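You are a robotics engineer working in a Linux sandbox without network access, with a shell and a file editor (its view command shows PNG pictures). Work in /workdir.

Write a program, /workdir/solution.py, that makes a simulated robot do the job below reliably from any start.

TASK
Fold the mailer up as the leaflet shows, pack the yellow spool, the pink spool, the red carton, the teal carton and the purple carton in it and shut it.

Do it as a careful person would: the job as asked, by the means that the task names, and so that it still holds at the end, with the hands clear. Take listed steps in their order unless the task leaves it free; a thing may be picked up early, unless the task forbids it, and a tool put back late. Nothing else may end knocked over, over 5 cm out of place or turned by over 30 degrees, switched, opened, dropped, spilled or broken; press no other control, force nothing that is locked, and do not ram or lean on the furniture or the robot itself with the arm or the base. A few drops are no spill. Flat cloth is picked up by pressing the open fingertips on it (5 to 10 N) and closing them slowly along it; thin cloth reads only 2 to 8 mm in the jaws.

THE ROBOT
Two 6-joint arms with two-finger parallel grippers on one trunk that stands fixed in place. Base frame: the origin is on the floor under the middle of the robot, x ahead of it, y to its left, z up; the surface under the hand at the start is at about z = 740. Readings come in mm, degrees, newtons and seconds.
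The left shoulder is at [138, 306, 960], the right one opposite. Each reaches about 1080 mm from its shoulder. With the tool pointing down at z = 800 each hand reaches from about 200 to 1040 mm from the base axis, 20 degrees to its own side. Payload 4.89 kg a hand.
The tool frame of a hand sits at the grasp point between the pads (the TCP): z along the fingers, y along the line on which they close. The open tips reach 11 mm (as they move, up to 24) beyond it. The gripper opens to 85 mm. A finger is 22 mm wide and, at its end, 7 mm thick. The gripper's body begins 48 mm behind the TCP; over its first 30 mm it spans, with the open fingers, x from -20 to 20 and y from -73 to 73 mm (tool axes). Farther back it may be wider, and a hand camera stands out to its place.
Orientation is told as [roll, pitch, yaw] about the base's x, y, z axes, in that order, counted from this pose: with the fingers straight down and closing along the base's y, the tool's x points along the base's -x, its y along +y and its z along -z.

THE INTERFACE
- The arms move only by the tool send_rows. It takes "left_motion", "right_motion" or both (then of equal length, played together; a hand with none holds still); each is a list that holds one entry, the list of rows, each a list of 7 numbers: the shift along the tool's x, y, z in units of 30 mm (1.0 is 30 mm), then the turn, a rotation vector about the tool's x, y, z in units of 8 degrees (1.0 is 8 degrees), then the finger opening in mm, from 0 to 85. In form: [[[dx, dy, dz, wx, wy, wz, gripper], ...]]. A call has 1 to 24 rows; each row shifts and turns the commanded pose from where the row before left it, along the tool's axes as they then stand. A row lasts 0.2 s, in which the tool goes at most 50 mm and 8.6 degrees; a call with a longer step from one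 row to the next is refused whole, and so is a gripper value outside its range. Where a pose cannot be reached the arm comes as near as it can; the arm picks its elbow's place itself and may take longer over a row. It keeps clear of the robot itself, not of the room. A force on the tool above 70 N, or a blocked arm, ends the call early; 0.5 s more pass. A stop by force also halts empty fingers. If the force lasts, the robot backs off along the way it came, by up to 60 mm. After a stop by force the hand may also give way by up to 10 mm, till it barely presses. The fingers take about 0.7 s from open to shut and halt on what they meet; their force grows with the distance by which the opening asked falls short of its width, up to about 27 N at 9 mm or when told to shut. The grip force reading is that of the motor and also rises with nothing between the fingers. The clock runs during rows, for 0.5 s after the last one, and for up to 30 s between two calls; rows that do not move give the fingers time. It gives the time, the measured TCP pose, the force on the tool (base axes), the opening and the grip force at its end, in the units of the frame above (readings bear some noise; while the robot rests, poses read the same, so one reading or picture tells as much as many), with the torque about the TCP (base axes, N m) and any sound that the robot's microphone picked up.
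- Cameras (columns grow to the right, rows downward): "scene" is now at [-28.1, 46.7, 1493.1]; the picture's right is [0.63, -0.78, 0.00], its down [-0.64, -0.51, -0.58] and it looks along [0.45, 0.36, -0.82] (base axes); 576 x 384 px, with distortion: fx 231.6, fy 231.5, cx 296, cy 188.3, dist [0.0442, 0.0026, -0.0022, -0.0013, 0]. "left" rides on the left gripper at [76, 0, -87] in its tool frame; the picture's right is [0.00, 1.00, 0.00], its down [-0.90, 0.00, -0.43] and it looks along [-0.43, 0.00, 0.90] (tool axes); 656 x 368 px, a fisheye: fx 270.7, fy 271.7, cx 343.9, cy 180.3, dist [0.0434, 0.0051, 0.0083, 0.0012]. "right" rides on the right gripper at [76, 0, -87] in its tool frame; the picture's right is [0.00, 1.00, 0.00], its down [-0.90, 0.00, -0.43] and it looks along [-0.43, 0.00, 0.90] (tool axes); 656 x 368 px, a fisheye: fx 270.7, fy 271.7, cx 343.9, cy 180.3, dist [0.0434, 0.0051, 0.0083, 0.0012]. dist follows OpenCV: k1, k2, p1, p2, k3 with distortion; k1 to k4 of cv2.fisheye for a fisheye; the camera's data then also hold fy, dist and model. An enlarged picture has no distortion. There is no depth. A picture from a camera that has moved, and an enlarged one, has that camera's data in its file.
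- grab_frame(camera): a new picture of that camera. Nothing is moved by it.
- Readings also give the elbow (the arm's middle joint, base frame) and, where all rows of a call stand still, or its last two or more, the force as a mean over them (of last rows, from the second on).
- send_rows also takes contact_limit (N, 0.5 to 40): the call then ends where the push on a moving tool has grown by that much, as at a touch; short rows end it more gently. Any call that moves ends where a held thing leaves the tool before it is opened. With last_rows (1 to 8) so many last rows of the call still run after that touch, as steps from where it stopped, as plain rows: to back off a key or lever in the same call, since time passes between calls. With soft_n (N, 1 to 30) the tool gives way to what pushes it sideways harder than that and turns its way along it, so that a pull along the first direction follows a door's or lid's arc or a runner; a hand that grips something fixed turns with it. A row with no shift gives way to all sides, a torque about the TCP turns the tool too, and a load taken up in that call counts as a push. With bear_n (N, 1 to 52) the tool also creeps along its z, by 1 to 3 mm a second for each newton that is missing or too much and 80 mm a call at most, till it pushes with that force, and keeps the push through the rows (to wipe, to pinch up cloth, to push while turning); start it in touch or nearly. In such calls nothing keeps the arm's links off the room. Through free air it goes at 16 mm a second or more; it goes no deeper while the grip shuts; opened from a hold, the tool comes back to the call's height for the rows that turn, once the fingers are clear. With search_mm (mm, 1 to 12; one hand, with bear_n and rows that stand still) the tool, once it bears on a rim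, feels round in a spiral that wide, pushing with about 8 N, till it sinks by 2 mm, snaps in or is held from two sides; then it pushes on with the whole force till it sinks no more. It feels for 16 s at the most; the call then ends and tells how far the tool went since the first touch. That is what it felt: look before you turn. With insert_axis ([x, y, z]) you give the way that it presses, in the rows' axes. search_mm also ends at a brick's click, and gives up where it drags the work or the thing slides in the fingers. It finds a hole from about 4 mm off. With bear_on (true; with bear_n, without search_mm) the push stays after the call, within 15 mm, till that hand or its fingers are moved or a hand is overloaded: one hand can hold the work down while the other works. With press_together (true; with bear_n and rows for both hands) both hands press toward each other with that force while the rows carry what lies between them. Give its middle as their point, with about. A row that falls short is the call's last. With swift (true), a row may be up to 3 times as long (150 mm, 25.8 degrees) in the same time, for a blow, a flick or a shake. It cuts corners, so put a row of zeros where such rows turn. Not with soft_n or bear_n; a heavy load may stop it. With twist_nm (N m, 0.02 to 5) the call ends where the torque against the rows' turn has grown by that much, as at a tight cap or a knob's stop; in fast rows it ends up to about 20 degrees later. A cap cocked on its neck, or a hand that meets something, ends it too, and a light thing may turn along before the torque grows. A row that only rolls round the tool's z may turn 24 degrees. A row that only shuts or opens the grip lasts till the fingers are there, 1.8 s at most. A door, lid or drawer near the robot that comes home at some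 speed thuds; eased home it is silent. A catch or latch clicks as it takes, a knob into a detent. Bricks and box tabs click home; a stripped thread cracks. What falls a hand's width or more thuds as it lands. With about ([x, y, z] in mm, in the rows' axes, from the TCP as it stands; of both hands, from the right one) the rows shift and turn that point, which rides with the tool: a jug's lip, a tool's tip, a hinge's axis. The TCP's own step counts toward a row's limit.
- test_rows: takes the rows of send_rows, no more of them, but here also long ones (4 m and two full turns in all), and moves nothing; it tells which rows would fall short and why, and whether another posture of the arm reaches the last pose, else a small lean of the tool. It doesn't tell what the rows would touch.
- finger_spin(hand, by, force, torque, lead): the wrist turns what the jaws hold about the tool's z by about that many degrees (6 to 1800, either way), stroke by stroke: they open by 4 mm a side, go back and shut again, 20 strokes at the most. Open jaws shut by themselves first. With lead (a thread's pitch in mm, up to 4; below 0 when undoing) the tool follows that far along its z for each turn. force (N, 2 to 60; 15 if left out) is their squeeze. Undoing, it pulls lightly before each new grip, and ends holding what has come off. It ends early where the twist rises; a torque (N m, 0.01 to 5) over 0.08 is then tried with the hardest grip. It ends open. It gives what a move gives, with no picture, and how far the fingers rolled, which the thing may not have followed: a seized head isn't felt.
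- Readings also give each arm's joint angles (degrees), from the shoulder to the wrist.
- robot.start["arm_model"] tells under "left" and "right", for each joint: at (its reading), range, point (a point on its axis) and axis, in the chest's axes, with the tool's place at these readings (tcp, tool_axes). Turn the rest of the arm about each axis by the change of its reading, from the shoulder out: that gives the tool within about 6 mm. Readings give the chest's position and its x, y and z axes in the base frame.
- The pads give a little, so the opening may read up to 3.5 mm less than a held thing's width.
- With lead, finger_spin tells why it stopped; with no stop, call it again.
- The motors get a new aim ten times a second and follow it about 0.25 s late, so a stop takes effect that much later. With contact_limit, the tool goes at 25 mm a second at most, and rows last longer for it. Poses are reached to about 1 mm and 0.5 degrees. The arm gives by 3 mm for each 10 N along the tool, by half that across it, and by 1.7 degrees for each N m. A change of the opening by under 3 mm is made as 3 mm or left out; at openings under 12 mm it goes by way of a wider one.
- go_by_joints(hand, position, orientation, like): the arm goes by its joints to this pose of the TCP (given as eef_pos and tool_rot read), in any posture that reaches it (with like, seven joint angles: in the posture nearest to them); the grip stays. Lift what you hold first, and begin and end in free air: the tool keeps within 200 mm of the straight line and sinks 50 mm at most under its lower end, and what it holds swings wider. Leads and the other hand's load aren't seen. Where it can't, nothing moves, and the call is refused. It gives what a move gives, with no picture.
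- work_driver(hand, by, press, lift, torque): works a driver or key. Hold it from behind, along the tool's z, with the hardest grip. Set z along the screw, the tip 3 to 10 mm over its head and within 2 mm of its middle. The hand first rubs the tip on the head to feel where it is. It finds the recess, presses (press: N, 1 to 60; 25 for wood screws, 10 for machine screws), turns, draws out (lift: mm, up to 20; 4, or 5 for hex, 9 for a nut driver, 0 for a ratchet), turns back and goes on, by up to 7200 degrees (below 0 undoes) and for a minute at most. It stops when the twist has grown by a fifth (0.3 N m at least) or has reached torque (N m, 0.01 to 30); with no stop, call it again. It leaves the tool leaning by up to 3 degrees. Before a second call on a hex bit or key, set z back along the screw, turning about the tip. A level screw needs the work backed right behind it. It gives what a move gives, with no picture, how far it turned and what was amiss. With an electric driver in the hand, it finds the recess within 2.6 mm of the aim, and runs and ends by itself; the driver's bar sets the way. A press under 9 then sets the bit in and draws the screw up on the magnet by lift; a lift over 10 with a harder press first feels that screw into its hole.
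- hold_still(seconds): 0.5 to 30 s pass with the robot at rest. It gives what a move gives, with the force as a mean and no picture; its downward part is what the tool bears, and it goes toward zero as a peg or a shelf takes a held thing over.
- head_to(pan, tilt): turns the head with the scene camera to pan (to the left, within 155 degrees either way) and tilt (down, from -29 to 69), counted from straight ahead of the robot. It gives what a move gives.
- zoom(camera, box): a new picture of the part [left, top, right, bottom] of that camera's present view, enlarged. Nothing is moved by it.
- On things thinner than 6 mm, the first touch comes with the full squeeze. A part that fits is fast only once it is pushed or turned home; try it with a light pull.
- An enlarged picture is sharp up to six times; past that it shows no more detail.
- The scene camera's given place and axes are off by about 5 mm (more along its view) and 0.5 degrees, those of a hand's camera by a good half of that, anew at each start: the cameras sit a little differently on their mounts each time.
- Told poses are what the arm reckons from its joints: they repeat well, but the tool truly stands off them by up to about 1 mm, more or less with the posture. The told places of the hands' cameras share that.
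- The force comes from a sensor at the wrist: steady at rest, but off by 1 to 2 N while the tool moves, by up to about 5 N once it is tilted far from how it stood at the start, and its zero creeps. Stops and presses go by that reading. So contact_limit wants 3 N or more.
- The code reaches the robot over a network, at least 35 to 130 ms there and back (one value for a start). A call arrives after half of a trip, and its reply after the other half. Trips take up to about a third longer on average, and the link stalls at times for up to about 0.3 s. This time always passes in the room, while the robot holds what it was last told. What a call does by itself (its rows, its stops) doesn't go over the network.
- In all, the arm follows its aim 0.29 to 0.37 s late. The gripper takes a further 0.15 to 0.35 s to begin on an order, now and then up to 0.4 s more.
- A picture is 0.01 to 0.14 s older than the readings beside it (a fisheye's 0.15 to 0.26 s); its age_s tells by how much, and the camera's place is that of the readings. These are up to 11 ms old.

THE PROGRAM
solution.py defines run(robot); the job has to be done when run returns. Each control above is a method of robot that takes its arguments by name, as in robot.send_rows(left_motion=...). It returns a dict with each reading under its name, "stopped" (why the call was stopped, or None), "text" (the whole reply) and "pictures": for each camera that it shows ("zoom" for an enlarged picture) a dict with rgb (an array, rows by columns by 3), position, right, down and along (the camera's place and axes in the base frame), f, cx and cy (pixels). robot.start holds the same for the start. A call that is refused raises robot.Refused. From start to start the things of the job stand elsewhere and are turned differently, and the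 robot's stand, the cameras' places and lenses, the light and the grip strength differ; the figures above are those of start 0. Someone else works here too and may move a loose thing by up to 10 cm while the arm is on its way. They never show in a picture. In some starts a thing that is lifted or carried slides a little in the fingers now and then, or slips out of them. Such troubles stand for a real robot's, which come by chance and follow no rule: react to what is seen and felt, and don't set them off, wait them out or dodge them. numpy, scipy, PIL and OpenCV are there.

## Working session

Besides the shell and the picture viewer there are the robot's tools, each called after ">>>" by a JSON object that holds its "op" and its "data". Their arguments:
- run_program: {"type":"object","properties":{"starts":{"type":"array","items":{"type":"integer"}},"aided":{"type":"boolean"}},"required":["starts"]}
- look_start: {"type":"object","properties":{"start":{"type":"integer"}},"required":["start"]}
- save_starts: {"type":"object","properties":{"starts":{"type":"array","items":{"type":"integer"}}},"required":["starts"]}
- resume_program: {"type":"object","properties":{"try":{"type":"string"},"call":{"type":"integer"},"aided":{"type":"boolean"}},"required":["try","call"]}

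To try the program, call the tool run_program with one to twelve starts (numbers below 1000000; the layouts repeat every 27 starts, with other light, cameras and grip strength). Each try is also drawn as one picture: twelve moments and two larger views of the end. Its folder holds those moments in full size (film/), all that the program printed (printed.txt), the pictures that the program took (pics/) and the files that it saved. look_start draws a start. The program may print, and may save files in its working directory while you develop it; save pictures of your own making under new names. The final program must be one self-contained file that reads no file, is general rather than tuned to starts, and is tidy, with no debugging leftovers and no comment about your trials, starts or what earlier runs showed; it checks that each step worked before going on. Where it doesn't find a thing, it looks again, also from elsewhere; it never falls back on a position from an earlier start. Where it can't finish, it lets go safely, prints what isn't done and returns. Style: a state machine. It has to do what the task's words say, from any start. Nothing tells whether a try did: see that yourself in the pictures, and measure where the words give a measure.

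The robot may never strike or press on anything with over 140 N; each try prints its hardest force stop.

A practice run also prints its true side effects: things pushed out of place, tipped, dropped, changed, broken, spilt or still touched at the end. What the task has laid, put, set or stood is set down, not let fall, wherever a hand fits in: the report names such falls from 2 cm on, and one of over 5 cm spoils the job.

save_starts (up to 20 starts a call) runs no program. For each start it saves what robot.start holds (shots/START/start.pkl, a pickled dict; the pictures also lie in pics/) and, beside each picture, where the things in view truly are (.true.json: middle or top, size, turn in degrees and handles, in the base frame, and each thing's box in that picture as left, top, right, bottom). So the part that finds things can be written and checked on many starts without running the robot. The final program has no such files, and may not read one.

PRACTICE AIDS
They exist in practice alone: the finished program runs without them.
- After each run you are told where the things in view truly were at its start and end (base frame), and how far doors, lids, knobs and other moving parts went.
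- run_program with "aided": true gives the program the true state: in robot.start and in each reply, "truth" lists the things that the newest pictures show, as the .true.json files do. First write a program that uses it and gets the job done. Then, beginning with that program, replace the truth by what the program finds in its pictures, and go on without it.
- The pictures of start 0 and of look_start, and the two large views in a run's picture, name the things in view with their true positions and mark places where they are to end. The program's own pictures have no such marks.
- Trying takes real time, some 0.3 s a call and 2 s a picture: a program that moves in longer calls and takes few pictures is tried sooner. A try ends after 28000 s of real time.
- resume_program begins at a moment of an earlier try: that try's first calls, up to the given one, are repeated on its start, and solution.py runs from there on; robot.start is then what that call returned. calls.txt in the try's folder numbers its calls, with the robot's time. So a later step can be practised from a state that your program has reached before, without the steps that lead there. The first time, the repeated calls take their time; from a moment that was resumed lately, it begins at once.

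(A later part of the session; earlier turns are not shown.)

```bash
cd /workdir; wc -l src/*.py dev/*.py | tail -60; cat src/a_base.py src/b_arm.py
```

```text
   152 src/a_base.py
    79 src/b_arm.py
    94 src/c_view.py
    99 src/d_fit.py
   203 src/e_find.py
    73 src/f_plan.py
   700 dev/S.py
    30 dev/cam.py
    21 dev/e1.py
     8 dev/e10.py
    15 dev/e11.py
    14 dev/e12.py
    19 dev/e13.py
    26 dev/e14.py
    23 dev/e15.py
    24 dev/e16.py
    17 dev/e17.py
    10 dev/e18.py
    15 dev/e19.py
    22 dev/e2.py
    11 dev/e20.py
    28 dev/e21.py
    16 dev/e22.py
    32 dev/e23.py
    15 dev/e24.py
    12 dev/e25.py
    41 dev/e3.py
    23 dev/e4.py
    14 dev/e5.py
    11 dev/e6.py
    15 dev/e7.py
     6 dev/e8.py
    14 dev/e9.py
    23 dev/front.py
    29 dev/kin.py
    12 dev/lay.py
    31 dev/lib0.py
    75 dev/lib1.py
     9 dev/lid.py
    10 dev/mont.py
    14 dev/ov.py
    42 dev/prim.py
    22 dev/prim2.py
    13 dev/t1.py
    24 dev/t2.py
    16 dev/t3.py
    17 dev/t4.py
    12 dev/t5.py
    20 dev/t6.py
    14 dev/top.py
    30 dev/util.py
  2295 total
"""Folds a card mailer, packs five things into it and shuts it.

Lengths are in mm, angles in degrees, forces in N. The mailer's own frame has its origin on the bench
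under the middle of the base panel, x to the mailer's right and y toward the lid.
"""
import itertools
import math

import cv2
import numpy as np
from scipy import ndimage, optimize
from scipy.spatial.transform import Rotation

BENCH_Z = 740.0
HANDS = ("left", "right")
OTHER = {"left": "right", "right": "left"}


class Failed(Exception):
    """A step did not work."""


# ---------------------------------------------------------------- geometry

def vec(*values):
    return np.array(values, float)


X, Y, Z = np.eye(3)


def sin(angle):
    return math.sin(math.radians(angle))


def cos(angle):
    return math.cos(math.radians(angle))


def wrap(angle):
    return (angle + 180) % 360 - 180


def heading(angle):
    return vec(cos(angle), sin(angle), 0)


def azimuth(v):
    return math.degrees(math.atan2(v[1], v[0]))


def spin(axis, angle):
    return Rotation.from_rotvec(np.radians(angle) * np.asarray(axis, float)).as_matrix()


def from_rpy(rpy):
    return Rotation.from_euler("xyz", rpy, degrees=True).as_matrix() @ np.diag([-1.0, 1.0, -1.0])


def tool(camera, lean=0, toward=0):
    """Tool axes, fingers down: the camera's side faces one azimuth and the hand leans toward another."""
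    return spin(heading(toward + 90), lean) @ from_rpy([0, 0, camera - 180])


class Frame:
    """Axes standing on the bench. With mirror=-1, x is reversed and the two hands swap their parts."""

    def __init__(self, pose=(0, 0, 0), mirror=1):
        self.origin = vec(pose[0], pose[1], BENCH_Z)
        self.axes = spin(Z, pose[2]) * vec(mirror, 1, 1)
        self.mirror = mirror
        self.left, self.right = HANDS[::mirror]

    def point(self, p):
        return self.origin + np.asarray(p, float) @ self.axes.T

    def local(self, p):
        return (np.asarray(p, float) - self.origin) @ self.axes

    def tool(self, axes):
        return self.axes @ axes * vec(1, self.mirror, 1)

    def local_tool(self, axes):
        return self.axes.T @ axes * vec(1, self.mirror, 1)


# ---------------------------------------------------------------- the mailer

THICK = 3.0
SIDE_X, SIDE_LEN = 101.5, 48.2
EAR_Y = 68.2
WALL_Y, WALL_LEN, TOP_LEN, INNER_LEN = 71.5, 48.0, 7.0, 45.5
LID_LEN, FLAP_LEN = 133.1, 40.4
WING_X, WING_LEN = 96.8, 41.2
FLAP_Y = WALL_Y + WALL_LEN + LID_LEN
SIGN = {"left": -1, "right": 1}


def both_halves(half):
    return half + [(-x, y) for x, y in reversed(half)]


def make_panels():
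    """Each panel's parent, a point on its crease, its direction away from the crease and its flat outline."""
    panels = {
        "base": (None, (0, 0), (0, 1), both_halves([(101.5, -71.5), (101.5, 71.5)])),
        "front wall": ("base", (0, -71.5), (0, -1), both_halves([(103, -120), (103, -71.5)])),
        "wall top": ("front wall", (0, -119.5), (0, -1), both_halves([(100, -126.5), (100, -119.5)])),
        "inner wall": ("wall top", (0, -126.5), (0, -1), both_halves(
            [(39, -172.3), (41, -175.3), (71, -175.3), (73, -172.3), (96, -172.3), (99, -126.5)])),
        "back wall": ("base", (0, 71.5), (0, 1), both_halves([(103, 71.5), (103, 120)])),
        "lid": ("back wall", (0, 119.5), (0, 1), both_halves([(98, 119.5), (98, 252.6)])),
        "flap": ("lid", (0, 252.6), (0, 1), both_halves([(93, 252.6), (81, 293)])),
    }
    for side, s in SIGN.items():
        def placed(outline):
            return [(s * x, y) for x, y in outline][::s]
        panels[f"{side} side"] = ("base", (s * 101.5, 0), (s, 0), placed(
            [(101.5, -68.2), (149.7, -68.2), (149.7, 68.2), (101.5, 68.2)]))
        panels[f"{side} front ear"] = (f"{side} side", (0, -68.2), (0, -1), placed(
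            [(104, -128.3), (137.8, -128.3), (147.8, -108), (147.8, -68.2), (104, -68.2)]))
        panels[f"{side} back ear"] = (f"{side} side", (0, 68.2), (0, 1), placed(
            [(104, 68.2), (147.8, 68.2), (147.8, 103.5), (138, 123.5), (104, 123.5)]))
        panels[f"{side} wing"] = ("lid", (s * 96.8, 0), (s, 0), placed(
            [(96.8, 124.8), (106, 128.7), (117, 137.3), (126, 148), (137.4, 171), (137.4, 231.3), (96.8, 246.3)]))
    return panels


PANELS = make_panels()


def panel_frames(angles):
    """The turn and shift that take each panel from the flat blank to its folded place."""
    frames = {"base": (np.eye(3), np.zeros(3))}
    for name, (parent, crease, out, _) in PANELS.items():
        if parent:
            turn, shift = frames[parent]
            fold, pivot = spin(vec(out[1], -out[0], 0), angles.get(name, 0)), vec(*crease, THICK / 2)
            frames[name] = (turn @ fold, shift + turn @ (pivot - fold @ pivot))
    return frames


def rim(name, gap):
    """Points along a panel's flat outline, with the outline's direction at each."""
    corners = np.array([(*p, 0) for p in PANELS[name][3]], float)
    points, along = [], []
    for a, b in zip(corners, np.roll(corners, -1, 0)):
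        length = np.linalg.norm(b - a)
        count = max(1, round(length / gap))
        points += [a + (b - a) * (i + 0.5) / count for i in range(count)]
        along += [(b - a) / length] * count
    return np.array(points), np.array(along)


# ---------------------------------------------------------------- the arms

TIP = vec(0, 0, 23.8)
JOINT_RANGE = vec([-170, 170], [-95, 112], [2, 164], [-66, 273], [-170, 170], [-175, 175])


def shoulder(hand):
    return vec(60, -420 * SIGN[hand], 960)


def tip_depth(opening):
    """How far the fingertips reach beyond the TCP."""
    return -33.1 + math.sqrt(57.2 ** 2 - (opening / 2 - 5.5) ** 2)


def dot(a, b):
    return (a * b).sum(-1)


def solve_arm(hand, tcp, axes):
    """Joint angles, spare reach and the points of the links, for any number of poses."""
    flip = vec(1, -SIGN[hand], 1)
    tcp, x, z = tcp * flip, axes[..., 0] * flip, axes[..., 2] * flip
    root, wrist3 = shoulder("left"), tcp - 242 * z
    d = wrist3 - root
    q1 = -np.arctan2(d[..., 1], d[..., 0]) - np.arcsin(np.minimum(134 / np.hypot(d[..., 0], d[..., 1]), 1))
    ahead = np.stack([np.cos(q1), -np.sin(q1), 0 * q1], -1)
    across = np.stack([np.sin(q1), np.cos(q1), 0 * q1], -1)
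    link = np.cross(z, across)
    link /= np.linalg.norm(link, axis=-1, keepdims=True)
    wrist2 = wrist3 - 100 * link
    u, v = dot(wrist2 - root, ahead), wrist2[..., 2] - root[2]
    q3 = np.arccos(np.clip((u * u + v * v - 425 ** 2 - 392 ** 2) / (2 * 425 * 392), -1, 1))
    q2 = np.arctan2(u, v) - np.arctan2(392 * np.sin(q3), 425 + 392 * np.cos(q3))
    q4 = q2 + q3 + np.pi / 2 - np.arctan2(dot(link, ahead), link[..., 2])
    q5 = np.arccos(-dot(z, across))
    q6 = np.arctan2(dot(np.cross(link, x), z), -dot(link, x))
    elbow = root + 425 * (ahead * np.sin(q2)[..., None] + Z * np.cos(q2)[..., None])
    points = (wrist3, wrist2, wrist2 + 127 * across, elbow - 7 * across, elbow - 138 * across, root - 138 * across)
    return np.degrees(np.stack([q1, q2, q3, q4, q5, q6], -1)), 817 - np.hypot(u, v), [p * flip for p in points]


def hand_balls(opening):
    """Spheres (x, y, z, radius) that fill the hand, in the tool's frame."""
    tip, knuckle = tip_depth(opening), 60 + 14 * opening / 85
    finger = [(opening / 2 + 4, tip - 11, 12), (opening / 2 + 7, tip - 32, 15),
              (knuckle * 0.4 + opening * 0.32, tip - 55, 17), (knuckle - 19, tip - 84 + opening / 4, 20),
              (20, -90, 27)]
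    body = [(0, 0, -65, 24), (0, 0, -118, 42), (0, 0, -155, 42), (0, 0, -195, 42),
            (80, 0, -102, 30), (45, 0, -120, 22), (-38, 0, -105, 28)]
    return np.array([(0, s * y, z, r) for y, z, r in finger for s in (1, -1)] + body)


def arm_balls(hand, tcp, axes, opening):
    """Joint angles, spare reach and the spheres that fill hand and arm."""
    joints, spare, (wrist3, wrist2, wrist1, elbow2, elbow1, top) = solve_arm(hand, tcp, axes)
    own = hand_balls(opening)
    centres, radii = [tcp[..., None, :] + own[:, :3] @ np.swapaxes(axes, -1, -2)], [own[:, 3]]
    for a, b, places, radius in ((tcp, wrist3, (1, 1.12), 44), (wrist3, wrist2, (0.5, 1, 1.15), 44),
                                 (wrist2, wrist1, (-0.15, 0.5, 1, 1.12), 44),
                                 (wrist1, elbow2, np.linspace(0.12, 1, 7), 50),
                                 (elbow1, top, np.linspace(0, 1, 7), 65)):
        t = np.array(places)[:, None]
        centres.append(a[..., None, :] * (1 - t) + b[..., None, :] * t)
        radii.append(np.full(len(t), radius))
    centres = np.concatenate(centres, -2)
    radii = np.broadcast_to(np.concatenate(radii)[:, None], centres.shape[:-1] + (1,))
    return joints, spare, np.concatenate([centres, radii], -1)


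def ball_gap(a, b):
    apart = np.linalg.norm(a[..., :, None, :3] - b[..., None, :, :3], axis=-1)
    return (apart - a[..., :, None, 3] - b[..., None, :, 3]).min((-1, -2))


def joint_room(joints):
    return np.minimum(joints - JOINT_RANGE[:, 0], JOINT_RANGE[:, 1] - joints).min(-1)
```

```bash
cd /workdir; cat src/c_view.py src/d_fit.py
```

```text
# ---------------------------------------------------------------- pictures

class View:
    """One picture with its camera, and a mask of the pixels that the robot does not hide."""

    def __init__(self, picture, camera, mount, readings, errors):
        self.camera, self.mount, self.errors, self.lens = camera, mount, errors, picture
        self.rgb = np.asarray(picture["rgb"], np.float32)
        self.told_position = np.array(picture["position"], float)
        self.told_axes = np.array([picture[k] for k in ("right", "down", "along")], float)
        self.white = np.ones(3)
        self.clear = np.ones(self.rgb.shape[:2], np.uint8)
        for hand in HANDS:
            self.hide(hand, readings)

    def placement(self):
        error = self.errors[self.camera]
        turn = spin(self.mount @ error[3:], 1)
        return self.told_position + self.mount @ error[:3], self.told_axes @ turn.T

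    def project(self, points):
        position, axes = self.placement()
        x, y, z = np.moveaxis((points - position) @ axes.T, -1, 0)
        lens, k = self.lens, self.lens.get("dist")
        if lens.get("model") == "fisheye":
            r = np.hypot(x, y) + 1e-9
            t = np.minimum(np.arctan2(r, z), 1.5)
            scale = t * np.polyval([*k[::-1], 1], t * t) / r
            u, v = x * scale, y * scale
        else:
            u, v = np.clip(np.stack([x, y]) / np.maximum(z, 1e-3), -3, 3)
            if k is not None:
                r2 = u * u + v * v
                scale = 1 + r2 * (k[0] + r2 * (k[1] + r2 * k[4]))
                u, v = (u * scale + 2 * k[2] * u * v + k[3] * (r2 + 2 * u * u),
                        v * scale + 2 * k[3] * u * v + k[2] * (r2 + 2 * v * v))
        return np.stack([u * lens["f"] + lens["cx"], v * lens.get("fy", lens["f"]) + lens["cy"]], -1)

    def hide(self, hand, readings):
        tcp, axes = vec(*readings[f"{hand}_eef_pos"]), from_rpy(readings[f"{hand}_tool_rot"])
        opening = float(np.clip(readings[f"{hand}_gripper_width"], 0, 85))
        balls = arm_balls(hand, tcp, axes, opening)[2]
        if hand == self.camera:
            balls = balls[:11]
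            centre = (round(self.lens["cx"]), round(self.lens["cy"]))
            self.clear &= cv2.circle(np.zeros_like(self.clear), centre, round(self.lens["f"] * 1.15), 1, -1)
        position, looking = self.placement()
        ring = np.linspace(0, 2 * np.pi, 12, endpoint=False)[:, None]
        for *centre, radius in balls:
            ray = centre - position
            if ray @ looking[2] > 0.2 * np.linalg.norm(ray):
                a = np.cross(ray, looking[0])
                b = np.cross(ray, a)
                circle = np.cos(ring) * a / np.linalg.norm(a) + np.sin(ring) * b / np.linalg.norm(b)
                outline = self.project(centre + circle * (radius * 1.2 + 2))
                cv2.fillPoly(self.clear, [np.round(outline).astype(np.int32)], 0)

    def sample(self, image, pixels):
        flat = pixels.reshape(-1, pixels.shape[-2], 2).astype(np.float32)
        values = cv2.remap(image, flat[..., 0], flat[..., 1], cv2.INTER_LINEAR)
        return values.reshape(pixels.shape[:-1] + image.shape[2:])

    def seen(self, pixels):
        return self.sample(self.clear.astype(np.float32), pixels) > 0.99

    def balance(self, points):
        """Takes the colour of the bench, which most of these points show, as grey."""
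        pixels = self.project(points)
        colours = self.sample(self.rgb, pixels)[self.seen(pixels)]
        grey = colours[np.ptp(colours, axis=1) < 0.25 * colours.max(1)]
        if len(grey) > 20:
            self.white = np.median(grey, 0)

    def colours(self):
        """The picture in units of the bench's grey."""
        return cv2.GaussianBlur(self.rgb, (0, 0), 0.6) / self.white.astype(np.float32)


def brownness(colours):
    """About 1 on the card, in light or shade, and 0 on the bench."""
    r, b = colours[..., 0], colours[..., 2]
    return (r - b) / (r + b + 0.15) / 0.28


def is_card(colours):
    r, g, b = np.moveaxis(colours, -1, 0)
    return (brownness(colours) > 0.45) & (g - b > 0.3 * (r - b)) & (g - b < 0.8 * (r - b))


def grid(xs, ys, z=0.0):
    gx, gy = np.meshgrid(xs, ys)
    return np.stack([gx, gy, np.full(gx.shape, z)], -1)


# ---------------------------------------------------------------- fitting the mailer to pictures

RIMS = {name: rim(name, 5) for name in PANELS}


def place_panels(pose, angles):
    frame = Frame(pose)
    return {name: (frame.axes @ turn, frame.point(shift)) for name, (turn, shift) in panel_frames(angles).items()}


def draw_panel(view, image, name, turn, shift):
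    corners = np.array([(*p, 0) for p in PANELS[name][3]], float)
    outline = np.concatenate([np.linspace(a, b, 5)[:-1] for a, b in zip(corners, np.roll(corners, -1, 0))])
    for height in (0, THICK / 2, THICK):
        pixels = view.project((outline + Z * height) @ turn.T + shift)
        cv2.fillPoly(image, [np.round(pixels * 8).astype(np.int32)], 1, shift=3)


def facing_rim(view, name, turn, shift):
    """The rim of the panel's face toward the camera: flat points, pixels, outward normals, pixels per mm."""
    points, along = RIMS[name]
    upper = (view.placement()[0] - shift) @ turn[:, 2] > THICK / 2
    points = points + Z * THICK * upper
    placed = points @ turn.T + shift
    pixels = view.project(placed)
    tangent = view.project(placed + along @ turn.T) - pixels
    normal = tangent[:, ::-1] * (1, -1) / (np.linalg.norm(tangent, axis=1, keepdims=True) + 1e-9)
    scale = view.lens["f"] / np.linalg.norm(placed - view.placement()[0], axis=1)
    return points, pixels, normal * (-1 if upper else 1), scale


def match_outline(view, pose, angles, reach):
    """Pairs points on the model's outline with the card's edge in the picture, up to reach mm away."""
    panels, colours = place_panels(pose, angles), view.colours()
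    shape = np.zeros(view.clear.shape, np.uint8)
    for name, placing in panels.items():
        draw_panel(view, shape, name, *placing)
    shape = shape.astype(np.float32)
    matches, expected = [], 0
    for name, placing in panels.items():
        points, pixels, normal, scale = facing_rim(view, name, *placing)
        step = np.maximum(scale * 0.5, 0.55)[:, None]
        offsets = np.arange(-2 * reach - 5, 2 * reach + 6) * step
        line = pixels[:, None] + normal[:, None] * offsets[..., None]
        mid, near = 2 * reach + 5, min(2 * reach + 4, 9)
        usable = ((view.sample(shape, line[:, mid + near:]) < 0.1).all(1)
                  & view.seen(line[:, mid - near:mid + near + 1]).all(1))
        expected += usable.sum()
        profile = view.sample(colours, line)
        warmth, brown = profile[..., 0] - profile[..., 2], brownness(profile)
        drop = warmth[:, 2:-6] + warmth[:, 3:-5] - warmth[:, 5:-3] - warmth[:, 6:-2]
        fair = is_card(profile[:, :-8]) & (brown[:, 8:] < 0.8 * brown[:, :-8]) & view.seen(line[:, 8:])
        rows, best = np.arange(len(points)), (drop * fair)[:, 1:-1].argmax(1) + 1
        a, b, c = (drop[rows, best + i] for i in (-1, 0, 1))
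        good = usable & fair[rows, best] & (b > 0.08) & (b >= a) & (b >= c)
        offset = (best + 4 - mid + 0.5 * (a - c) / np.minimum(a - 2 * b + c, -1e-6))[:, None] * step
        if good.any():
            matches.append((view, name, points[good], (pixels + normal * offset)[good],
                            (normal / np.maximum(scale, 0.7)[:, None])[good]))
    return matches, expected


def misfit(matches, pose, angles):
    panels = place_panels(pose, angles)
    return np.concatenate([dot(view.project(points @ panels[name][0].T + panels[name][1]) - found, normal)
                           for view, name, points, found, normal in matches])


def fit_mailer(views, pose, angles, loose=(), cameras=(), reaches=(10, 4, 2)):
    """Refines the pose, the loose creases and the errors of the named cameras.

    Returns the pose, the angles and the share of the outline in view that lies on an edge of card.
    """
    errors = views[0].errors
    values = np.concatenate([pose, [angles[name] for name in loose], *(errors[c] for c in cameras)])
    spread = np.concatenate([[30, 30, 10], [6] * len(loose), *([3, 3, 3, 0.3, 0.3, 0.3] for _ in cameras)])
    prior = np.concatenate([values[:3 + len(loose)], np.zeros(6 * len(cameras))])

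    def unpack(v):
        for camera, error in zip(cameras, v[3 + len(loose):].reshape(-1, 6)):
            errors[camera] = error
        return v[:3], {**angles, **dict(zip(loose, v[3:]))}

    for reach in reaches:
        found = [match_outline(view, *unpack(values), reach) for view in views]
        matches = [m for some, _ in found for m in some]
        if sum(len(m[2]) for m in matches) < 15:
            return pose, angles, 0.0
        for _ in range(4):
            r = misfit(matches, *unpack(values))
            nudges = np.diag(spread * 0.01)
            slope = np.stack([misfit(matches, *unpack(values + n)) - r for n in nudges], 1) / (spread * 0.01)
            weight = 0.5 / (1 + (r / (0.25 * reach)) ** 2)
            normal = slope.T @ (slope * weight[:, None]) + np.diag(spread ** -2.0)
            values = values - np.linalg.solve(normal, slope.T @ (weight * r) + (values - prior) / spread ** 2)
    pose, angles = unpack(values)
    return pose, angles, (abs(misfit(matches, pose, angles)) < 1.5).sum() / sum(count for _, count in found)
```

```bash
cd /workdir; cat src/e_find.py src/f_plan.py
```

```text
# ---------------------------------------------------------------- finding things

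MAP_CELL = 4
MAP = grid(np.arange(100, 1300, MAP_CELL), np.arange(-900, 1000, MAP_CELL), BENCH_Z)
ITEM_HEIGHT = 17
ITEMS = {  # length, width, range of hue
    "yellow spool": (50, 50, (42, 70)),
    "pink spool": (50, 50, (-40, -7)),
    "red carton": (52, 36, (-7, 17)),
    "teal carton": (52, 36, (160, 205)),
    "purple carton": (75, 32, (245, 295)),
}


def stamp(outlines, cell, radius):
    """Draws outlines, given in mm around the middle, into a square image."""
    n = int(radius / cell)
    image = np.zeros((2 * n + 1, 2 * n + 1), np.float32)
    for outline in outlines:
        cv2.fillPoly(image, [np.round((outline[:, :2] / cell + n) * 8).astype(np.int32)], 1, shift=3)
    return image


def best_place(score, kernel):
    total = cv2.filter2D(score.astype(np.float32), -1, kernel, borderType=cv2.BORDER_CONSTANT)
    index = np.unravel_index(total.argmax(), total.shape)
    return total[index], index


def flat_outlines():
    return [np.array([(*p, 0) for p in panel[3]], float) for panel in PANELS.values()]


def find_blank(view):
    """The pose of the flat blank, or None."""
    pixels = view.project(MAP + Z * THICK)
    view.balance(MAP)
    score = np.where(is_card(view.sample(view.colours(), pixels)), 1, -1) * view.seen(pixels)
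    guesses = []
    for yaw in range(-180, 180, 5):
        kernel = stamp([outline @ spin(Z, yaw).T for outline in flat_outlines()], MAP_CELL, 320)
        total, index = best_place(score, kernel)
        guesses.append((total, vec(*MAP[index][:2], yaw)))
    guesses.sort(key=lambda guess: -guess[0])
    turned = next(pose for _, pose in guesses if abs(wrap(pose[2] - guesses[0][1][2])) > 150)
    fits = []
    for guess in (guesses[0][1], turned):
        view.balance(Frame(guess).point(grid(range(-220, 220, 10), range(-170, 330, 10))))
        fits.append(fit_mailer([view], guess, {}, reaches=(14, 8, 5)))
    pose, _, share = max(fits, key=lambda fit: fit[2])
    return pose if share > 0.45 and guesses[0][0] * MAP_CELL ** 2 > 50000 else None


def item_outline(name, yaw):
    length, width, _ = ITEMS[name]
    if length == width:
        return np.array([heading(a) * length / 2 for a in range(0, 360, 15)])
    return vec([1, 1, 0], [-1, 1, 0], [-1, -1, 0], [1, -1, 0]) * (length / 2, width / 2, 0) @ spin(Z, yaw).T


def has_hue(colours, name, tint=0.11):
    hue, saturation, value = np.moveaxis(cv2.cvtColor(colours, cv2.COLOR_RGB2HSV), -1, 0)
    low, high = ITEMS[name][2]
    return ((hue - low) % 360 < high - low) & (saturation > 0.12) & (saturation * value > tint)


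def fit_item(view, name, near, floor=0.0, span=70):
    """Fits a thing's silhouette to the picture. Returns its pose and how well it fits, up to 1."""
    top = vec(*near[:2], BENCH_Z + floor + ITEM_HEIGHT)
    points = top + grid(range(-span, span + 1), range(-span, span + 1))
    pixels = view.project(points)
    colours, seen = view.sample(view.colours(), pixels), view.seen(pixels)
    own = has_hue(colours, name)
    light = colours.max(-1)
    ground = np.maximum(ndimage.grey_opening(light, (55, 55)), np.percentile(light, 35))
    pale = (light > 1.22 * ground + 0.05) & ~is_card(colours)
    score = np.where(own, 1, np.where(pale, 0.6, -0.8)) * seen
    eye = view.placement()[0] - top
    shrink = eye[2] / (eye[2] + ITEM_HEIGHT)
    best = None
    for yaw in range(0, 180, 180 if ITEMS[name][0] == ITEMS[name][1] else 4):
        outline = item_outline(name, yaw)
        both = np.concatenate([outline, eye + (outline - eye) * shrink])[:, :2].astype(np.float32)
        kernel = stamp([cv2.convexHull(both)[:, 0]], 1, 68)
        total, index = best_place(score, cv2.GaussianBlur(kernel, (0, 0), 2))
        if best is None or total > best[0]:
            best = total, index, yaw, kernel
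    total, index, yaw, kernel = best
    impulse = np.zeros(score.shape, np.float32)
    impulse[index] = 1
    inside = cv2.filter2D(impulse, -1, kernel[::-1, ::-1].copy(), borderType=cv2.BORDER_CONSTANT) > 0.5
    around = ndimage.binary_dilation(inside, iterations=12) & ~ndimage.binary_dilation(inside, iterations=4)
    spill = ((own | pale) & seen)[around].mean()
    tinted = min(1, (has_hue(colours, name, 0.08) & seen)[inside].mean() / 0.15)
    return vec(*points[index][:2], yaw), (total / kernel.sum() - spill) * tinted


def find_item(view, name, allowed):
    """The best match for a thing among the map's allowed cells: its pose and how well it fits."""
    pixels = view.project(MAP + Z * ITEM_HEIGHT)
    own = has_hue(view.sample(view.colours(), pixels), name, 0.08) & view.seen(pixels) & allowed
    amount = cv2.blur(own.astype(np.float32), (13, 13))
    fits = [(None, 0.0)]
    for _ in range(4):
        index = np.unravel_index(amount.argmax(), amount.shape)
        if amount[index] < 0.04:
            break
        fits.append(fit_item(view, name, MAP[index]))
        cv2.circle(amount, (int(index[1]), int(index[0])), 14, 0, -1)
    return max(fits, key=lambda fit: fit[1])


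def edge_strength(view, brightness, lines, normal):
    """The typical rise in brightness across each line of points, toward the normal."""
    near, far = view.project(lines - normal * 4), view.project(lines + normal * 4)
    seen = view.seen(near) & view.seen(far)
    rise = np.clip(view.sample(brightness, far) - view.sample(brightness, near), -0.3, 0.3)
    return (rise * seen).sum(-1) / (seen.sum(-1) + 0.3 * seen.shape[-1])


def find_bench(view, pose):
    """A frame at the bench's front right corner (x to the right, y to the wall), and the bench's depth."""
    middle = Frame(pose).point((0, 60, 0))
    brightness = np.log(view.colours()[..., 2] + np.float32(0.1))

    def strongest(yaw, across, along, turned=False):
        axes = spin(Z, yaw)[:, [1, 0, 2] if turned else [0, 1, 2]]
        rises = edge_strength(view, brightness, middle + grid(along, across) @ axes.T, axes[:, 1])
        return rises.max(), across[rises.argmax()]

    lengthwise, outward = np.arange(-250, 350, 8), np.arange(120, 560, 2)
    yaw = max(np.arange(-170, -10, 1.0), key=lambda a: strongest(a, outward, lengthwise)[0])
    yaw = max(yaw + np.arange(-1, 1.1, 0.25), key=lambda a: strongest(a, outward, lengthwise)[0])
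    back = strongest(yaw, outward, lengthwise)[1]
    right = strongest(yaw, np.arange(200, 700, 2), np.arange(back - 550, back - 20, 5), turned=True)[1]
    front = strongest(yaw, np.arange(back - 900, back - 450, 2), np.arange(right - 600, right, 5))[1]
    return Frame((*(middle + spin(Z, yaw) @ (right, front, 0))[:2], yaw)), back - front


def map_mask(outlines):
    """The map's cells inside these outlines."""
    mask = np.zeros(MAP.shape[:2], np.uint8)
    for outline in outlines:
        cells = (outline[:, :2] - MAP[0, 0, :2]) / MAP_CELL
        cv2.fillPoly(mask, [np.round(cells * 8).astype(np.int32)], 1, shift=3)
    return mask > 0


def distance_map(mask):
    """Each cell's distance from the nearest cell of the mask."""
    return ndimage.distance_transform_edt(~mask) * MAP_CELL if mask.any() else np.full(mask.shape, 1e3)


def on_map(values, points):
    cells = np.round((points[..., :2] - MAP[0, 0, :2]) / MAP_CELL).astype(int)
    return values[np.clip(cells[..., 1], 0, MAP.shape[0] - 1), np.clip(cells[..., 0], 0, MAP.shape[1] - 1)]


def blank_mask(pose):
    return map_mask([Frame(pose).point(outline) for outline in flat_outlines()])


def item_mask(name, pose):
    return map_mask([vec(*pose[:2], 0) + item_outline(name, pose[2])])


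class Room:
    """The bench, the wall behind it and whatever stands on it that is no part of the job."""

    def __init__(self, bench, depth):
        self.bench, self.depth = bench, depth
        self.top = self.inset(MAP) > 0
        self.tall = self.low = np.full(MAP.shape[:2], 1e3)

    def inset(self, points):
        """How far points lie inside the bench's edges."""
        x, y, _ = np.moveaxis(self.bench.local(points), -1, 0)
        return np.minimum(np.minimum(-x, y), self.depth - y)

    def add_obstacles(self, views, known):
        """Whatever no picture shows as bare bench is an obstacle; the large ones count as tall."""
        bare = distance_map(known) < 14
        for view in views:
            pixels = view.project(MAP)
            colours = view.sample(view.colours(), pixels)
            light = colours.max(-1)
            bare |= view.seen(pixels) & (np.ptp(colours, axis=-1) < 0.14 * light) & (light > 0.45) & (light < 1.25)
        taken = ndimage.binary_opening(~bare & (self.inset(MAP) > 16), iterations=1)
        labels, count = ndimage.label(ndimage.binary_closing(taken, iterations=2))
        areas = np.bincount(labels.ravel(), minlength=count + 1) * MAP_CELL ** 2
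        self.tall = distance_map(ndimage.binary_fill_holes((labels > 0) & (areas[labels] > 9000)))
        self.low = np.minimum(self.tall, distance_map((labels > 0) & (areas[labels] > 250)))

    def clearance(self, balls):
        """The least distance of an arm's spheres from the wall, the obstacles and the robot's trunk."""
        centres, height = balls[..., :3], balls[..., 2] - BENCH_Z
        distances = (self.depth - self.bench.local(centres)[..., 1],
                     np.hypot(on_map(self.tall, centres), np.maximum(height - 270, 0)),
                     np.hypot(on_map(self.low, centres), np.maximum(height - 35, 0)),
                     np.hypot(np.maximum(centres[..., 0] - 150, 0), np.maximum(height - 65, 0)))
        return (np.min(distances, 0) - balls[..., 3])[..., :-7].min(-1)


# ---------------------------------------------------------------- choosing where to work

UPRIGHT, SIDEWAYS, BACKWARD = tool(-90), tool(0), tool(90)
HOLD_BESIDE, HOLD_BEHIND, HOLD_BEFORE = tool(-90, 15, 180), tool(120, 28, 110), tool(-110, 25, -110)
HOLD_CORNER, STRADDLE, TUCK = tool(180, 22, 200), tool(180, 18, 180), tool(180, 30, -90)
CORNER = vec(-93, -68.5, 53)
POSTURES = {  # the left hand's and the right hand's fingertips at the outermost moments of each part of the job
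    "sides": [(((-55, 0, 3), HOLD_BESIDE), (p, UPRIGHT)) for p in ((165, 0, 0), (145, -95, 24), (145, 95, 24))]
    + [(((-40, 200, 3), HOLD_BESIDE), ((155, 200, 0), UPRIGHT))],
    "front": [(((10, 20, 3), HOLD_BEHIND), ((25, -190, 0), SIDEWAYS)),
              (((10, 20, 3), HOLD_BEHIND), ((25, -50, 50), tool(0, 14, 0))),
              (((-60, -61, 14), STRADDLE), ((25, -50, 50), tool(0, 14, 0)))],
    "lid": [(((0, 160, 3), HOLD_BEFORE), ((0, 312, 0), SIDEWAYS)),
            ((CORNER, HOLD_CORNER), ((40, 53, 189), tool(0, 42, -90))),
            ((CORNER, HOLD_CORNER), ((0, 262, 55), BACKWARD)),
            ((CORNER, HOLD_CORNER), ((0, 30, 70), BACKWARD)),
            (((0, -62, 70), TUCK), ((0, 30, 70), BACKWARD))],
}
FINGER_SPOTS = vec([168, 0, 0], [-168, 0, 0], [157, 200, 0], [-157, 200, 0], [40, -192, 0], [-40, -192, 0],
                   [0, 312, 0])
OUTLINE = np.concatenate([rim(name, 25)[0] for name in PANELS])
MIDDLE = vec(0, 60, 0)


def carry_points(poses, points):
    """Points of the mailer's frame, in the base frame, for each of many poses."""
    turns = Rotation.from_euler("z", poses[:, 2:], degrees=True).as_matrix()
    return points @ turns.transpose(0, 2, 1) + np.c_[poses[:, :2], np.full(len(poses), BENCH_Z)][:, None]


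def arm_ease(room, hand, tcp, axes, opening=0):
    """How comfortably the arm takes these poses (about mm, below 0 if it cannot), and its spheres."""
    joints, spare, balls = arm_balls(hand, tcp, axes, opening)
    return np.minimum(np.minimum(spare - 8, joint_room(joints) * 2 - 6), room.clearance(balls)), balls


def posture_ease(room, poses, part, mirror):
    own = Frame(mirror=mirror)
    turns = Rotation.from_euler("z", poses[:, 2:], degrees=True).as_matrix()
    eases = []
    for pair in POSTURES[part]:
        arms = []
        for hand, (tip, axes) in zip((own.left, own.right), pair):
            axes = turns @ own.tool(axes)
            ease, balls = arm_ease(room, hand, carry_points(poses, own.axes[None] @ tip)[:, 0] - axes @ TIP, axes)
            eases.append(ease)
            arms.append(balls)
        eases.append(ball_gap(arms[0][:, 17:-7], arms[1][:, 17:-7]) + 10)
    return np.min(eases, 0)


def work_ease(room, poses):
    """How much room the whole job has at each pose, and the better mirror for the front and for the lid."""
    ease = {(part, mirror): posture_ease(room, poses, part, mirror) for part in POSTURES for mirror in (1, -1)}
    outline = carry_points(poses, OUTLINE)
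    worst = np.min([ease["sides", 1], ease["sides", -1], np.maximum(ease["front", 1], ease["front", -1]),
                    np.maximum(ease["lid", 1], ease["lid", -1]),
                    room.inset(carry_points(poses, FINGER_SPOTS)).min(1) - 5, room.inset(outline).min(1) + 15,
                    on_map(room.low, outline).min(1) - 5], 0)
    return worst, {part: np.where(ease[part, 1] + 3 >= ease[part, -1], 1, -1) for part in ("front", "lid")}


def work_places(room, pose):
    """Poses at which the whole job can be done, the best first."""
    spots = room.bench.point(grid(np.arange(-640, -150, 25), np.arange(130, 360, 20)).reshape(-1, 3))
    poses = np.array([pose] + [(*spot[:2], yaw) for spot in spots for yaw in range(-150, -45, 10)])
    poses = poses[room.inset(carry_points(poses, FINGER_SPOTS)).min(1) > 5]
    ease = np.concatenate([work_ease(room, part)[0] for part in np.array_split(poses, len(poses) // 200 + 1)])
    effort = np.linalg.norm(poses[:, :2] - pose[:2], axis=1) / 60 + abs(wrap(poses[:, 2] - pose[2])) / 15
    order = np.argsort(effort - np.minimum(ease, 35))
    return poses[order], ease[order]
```

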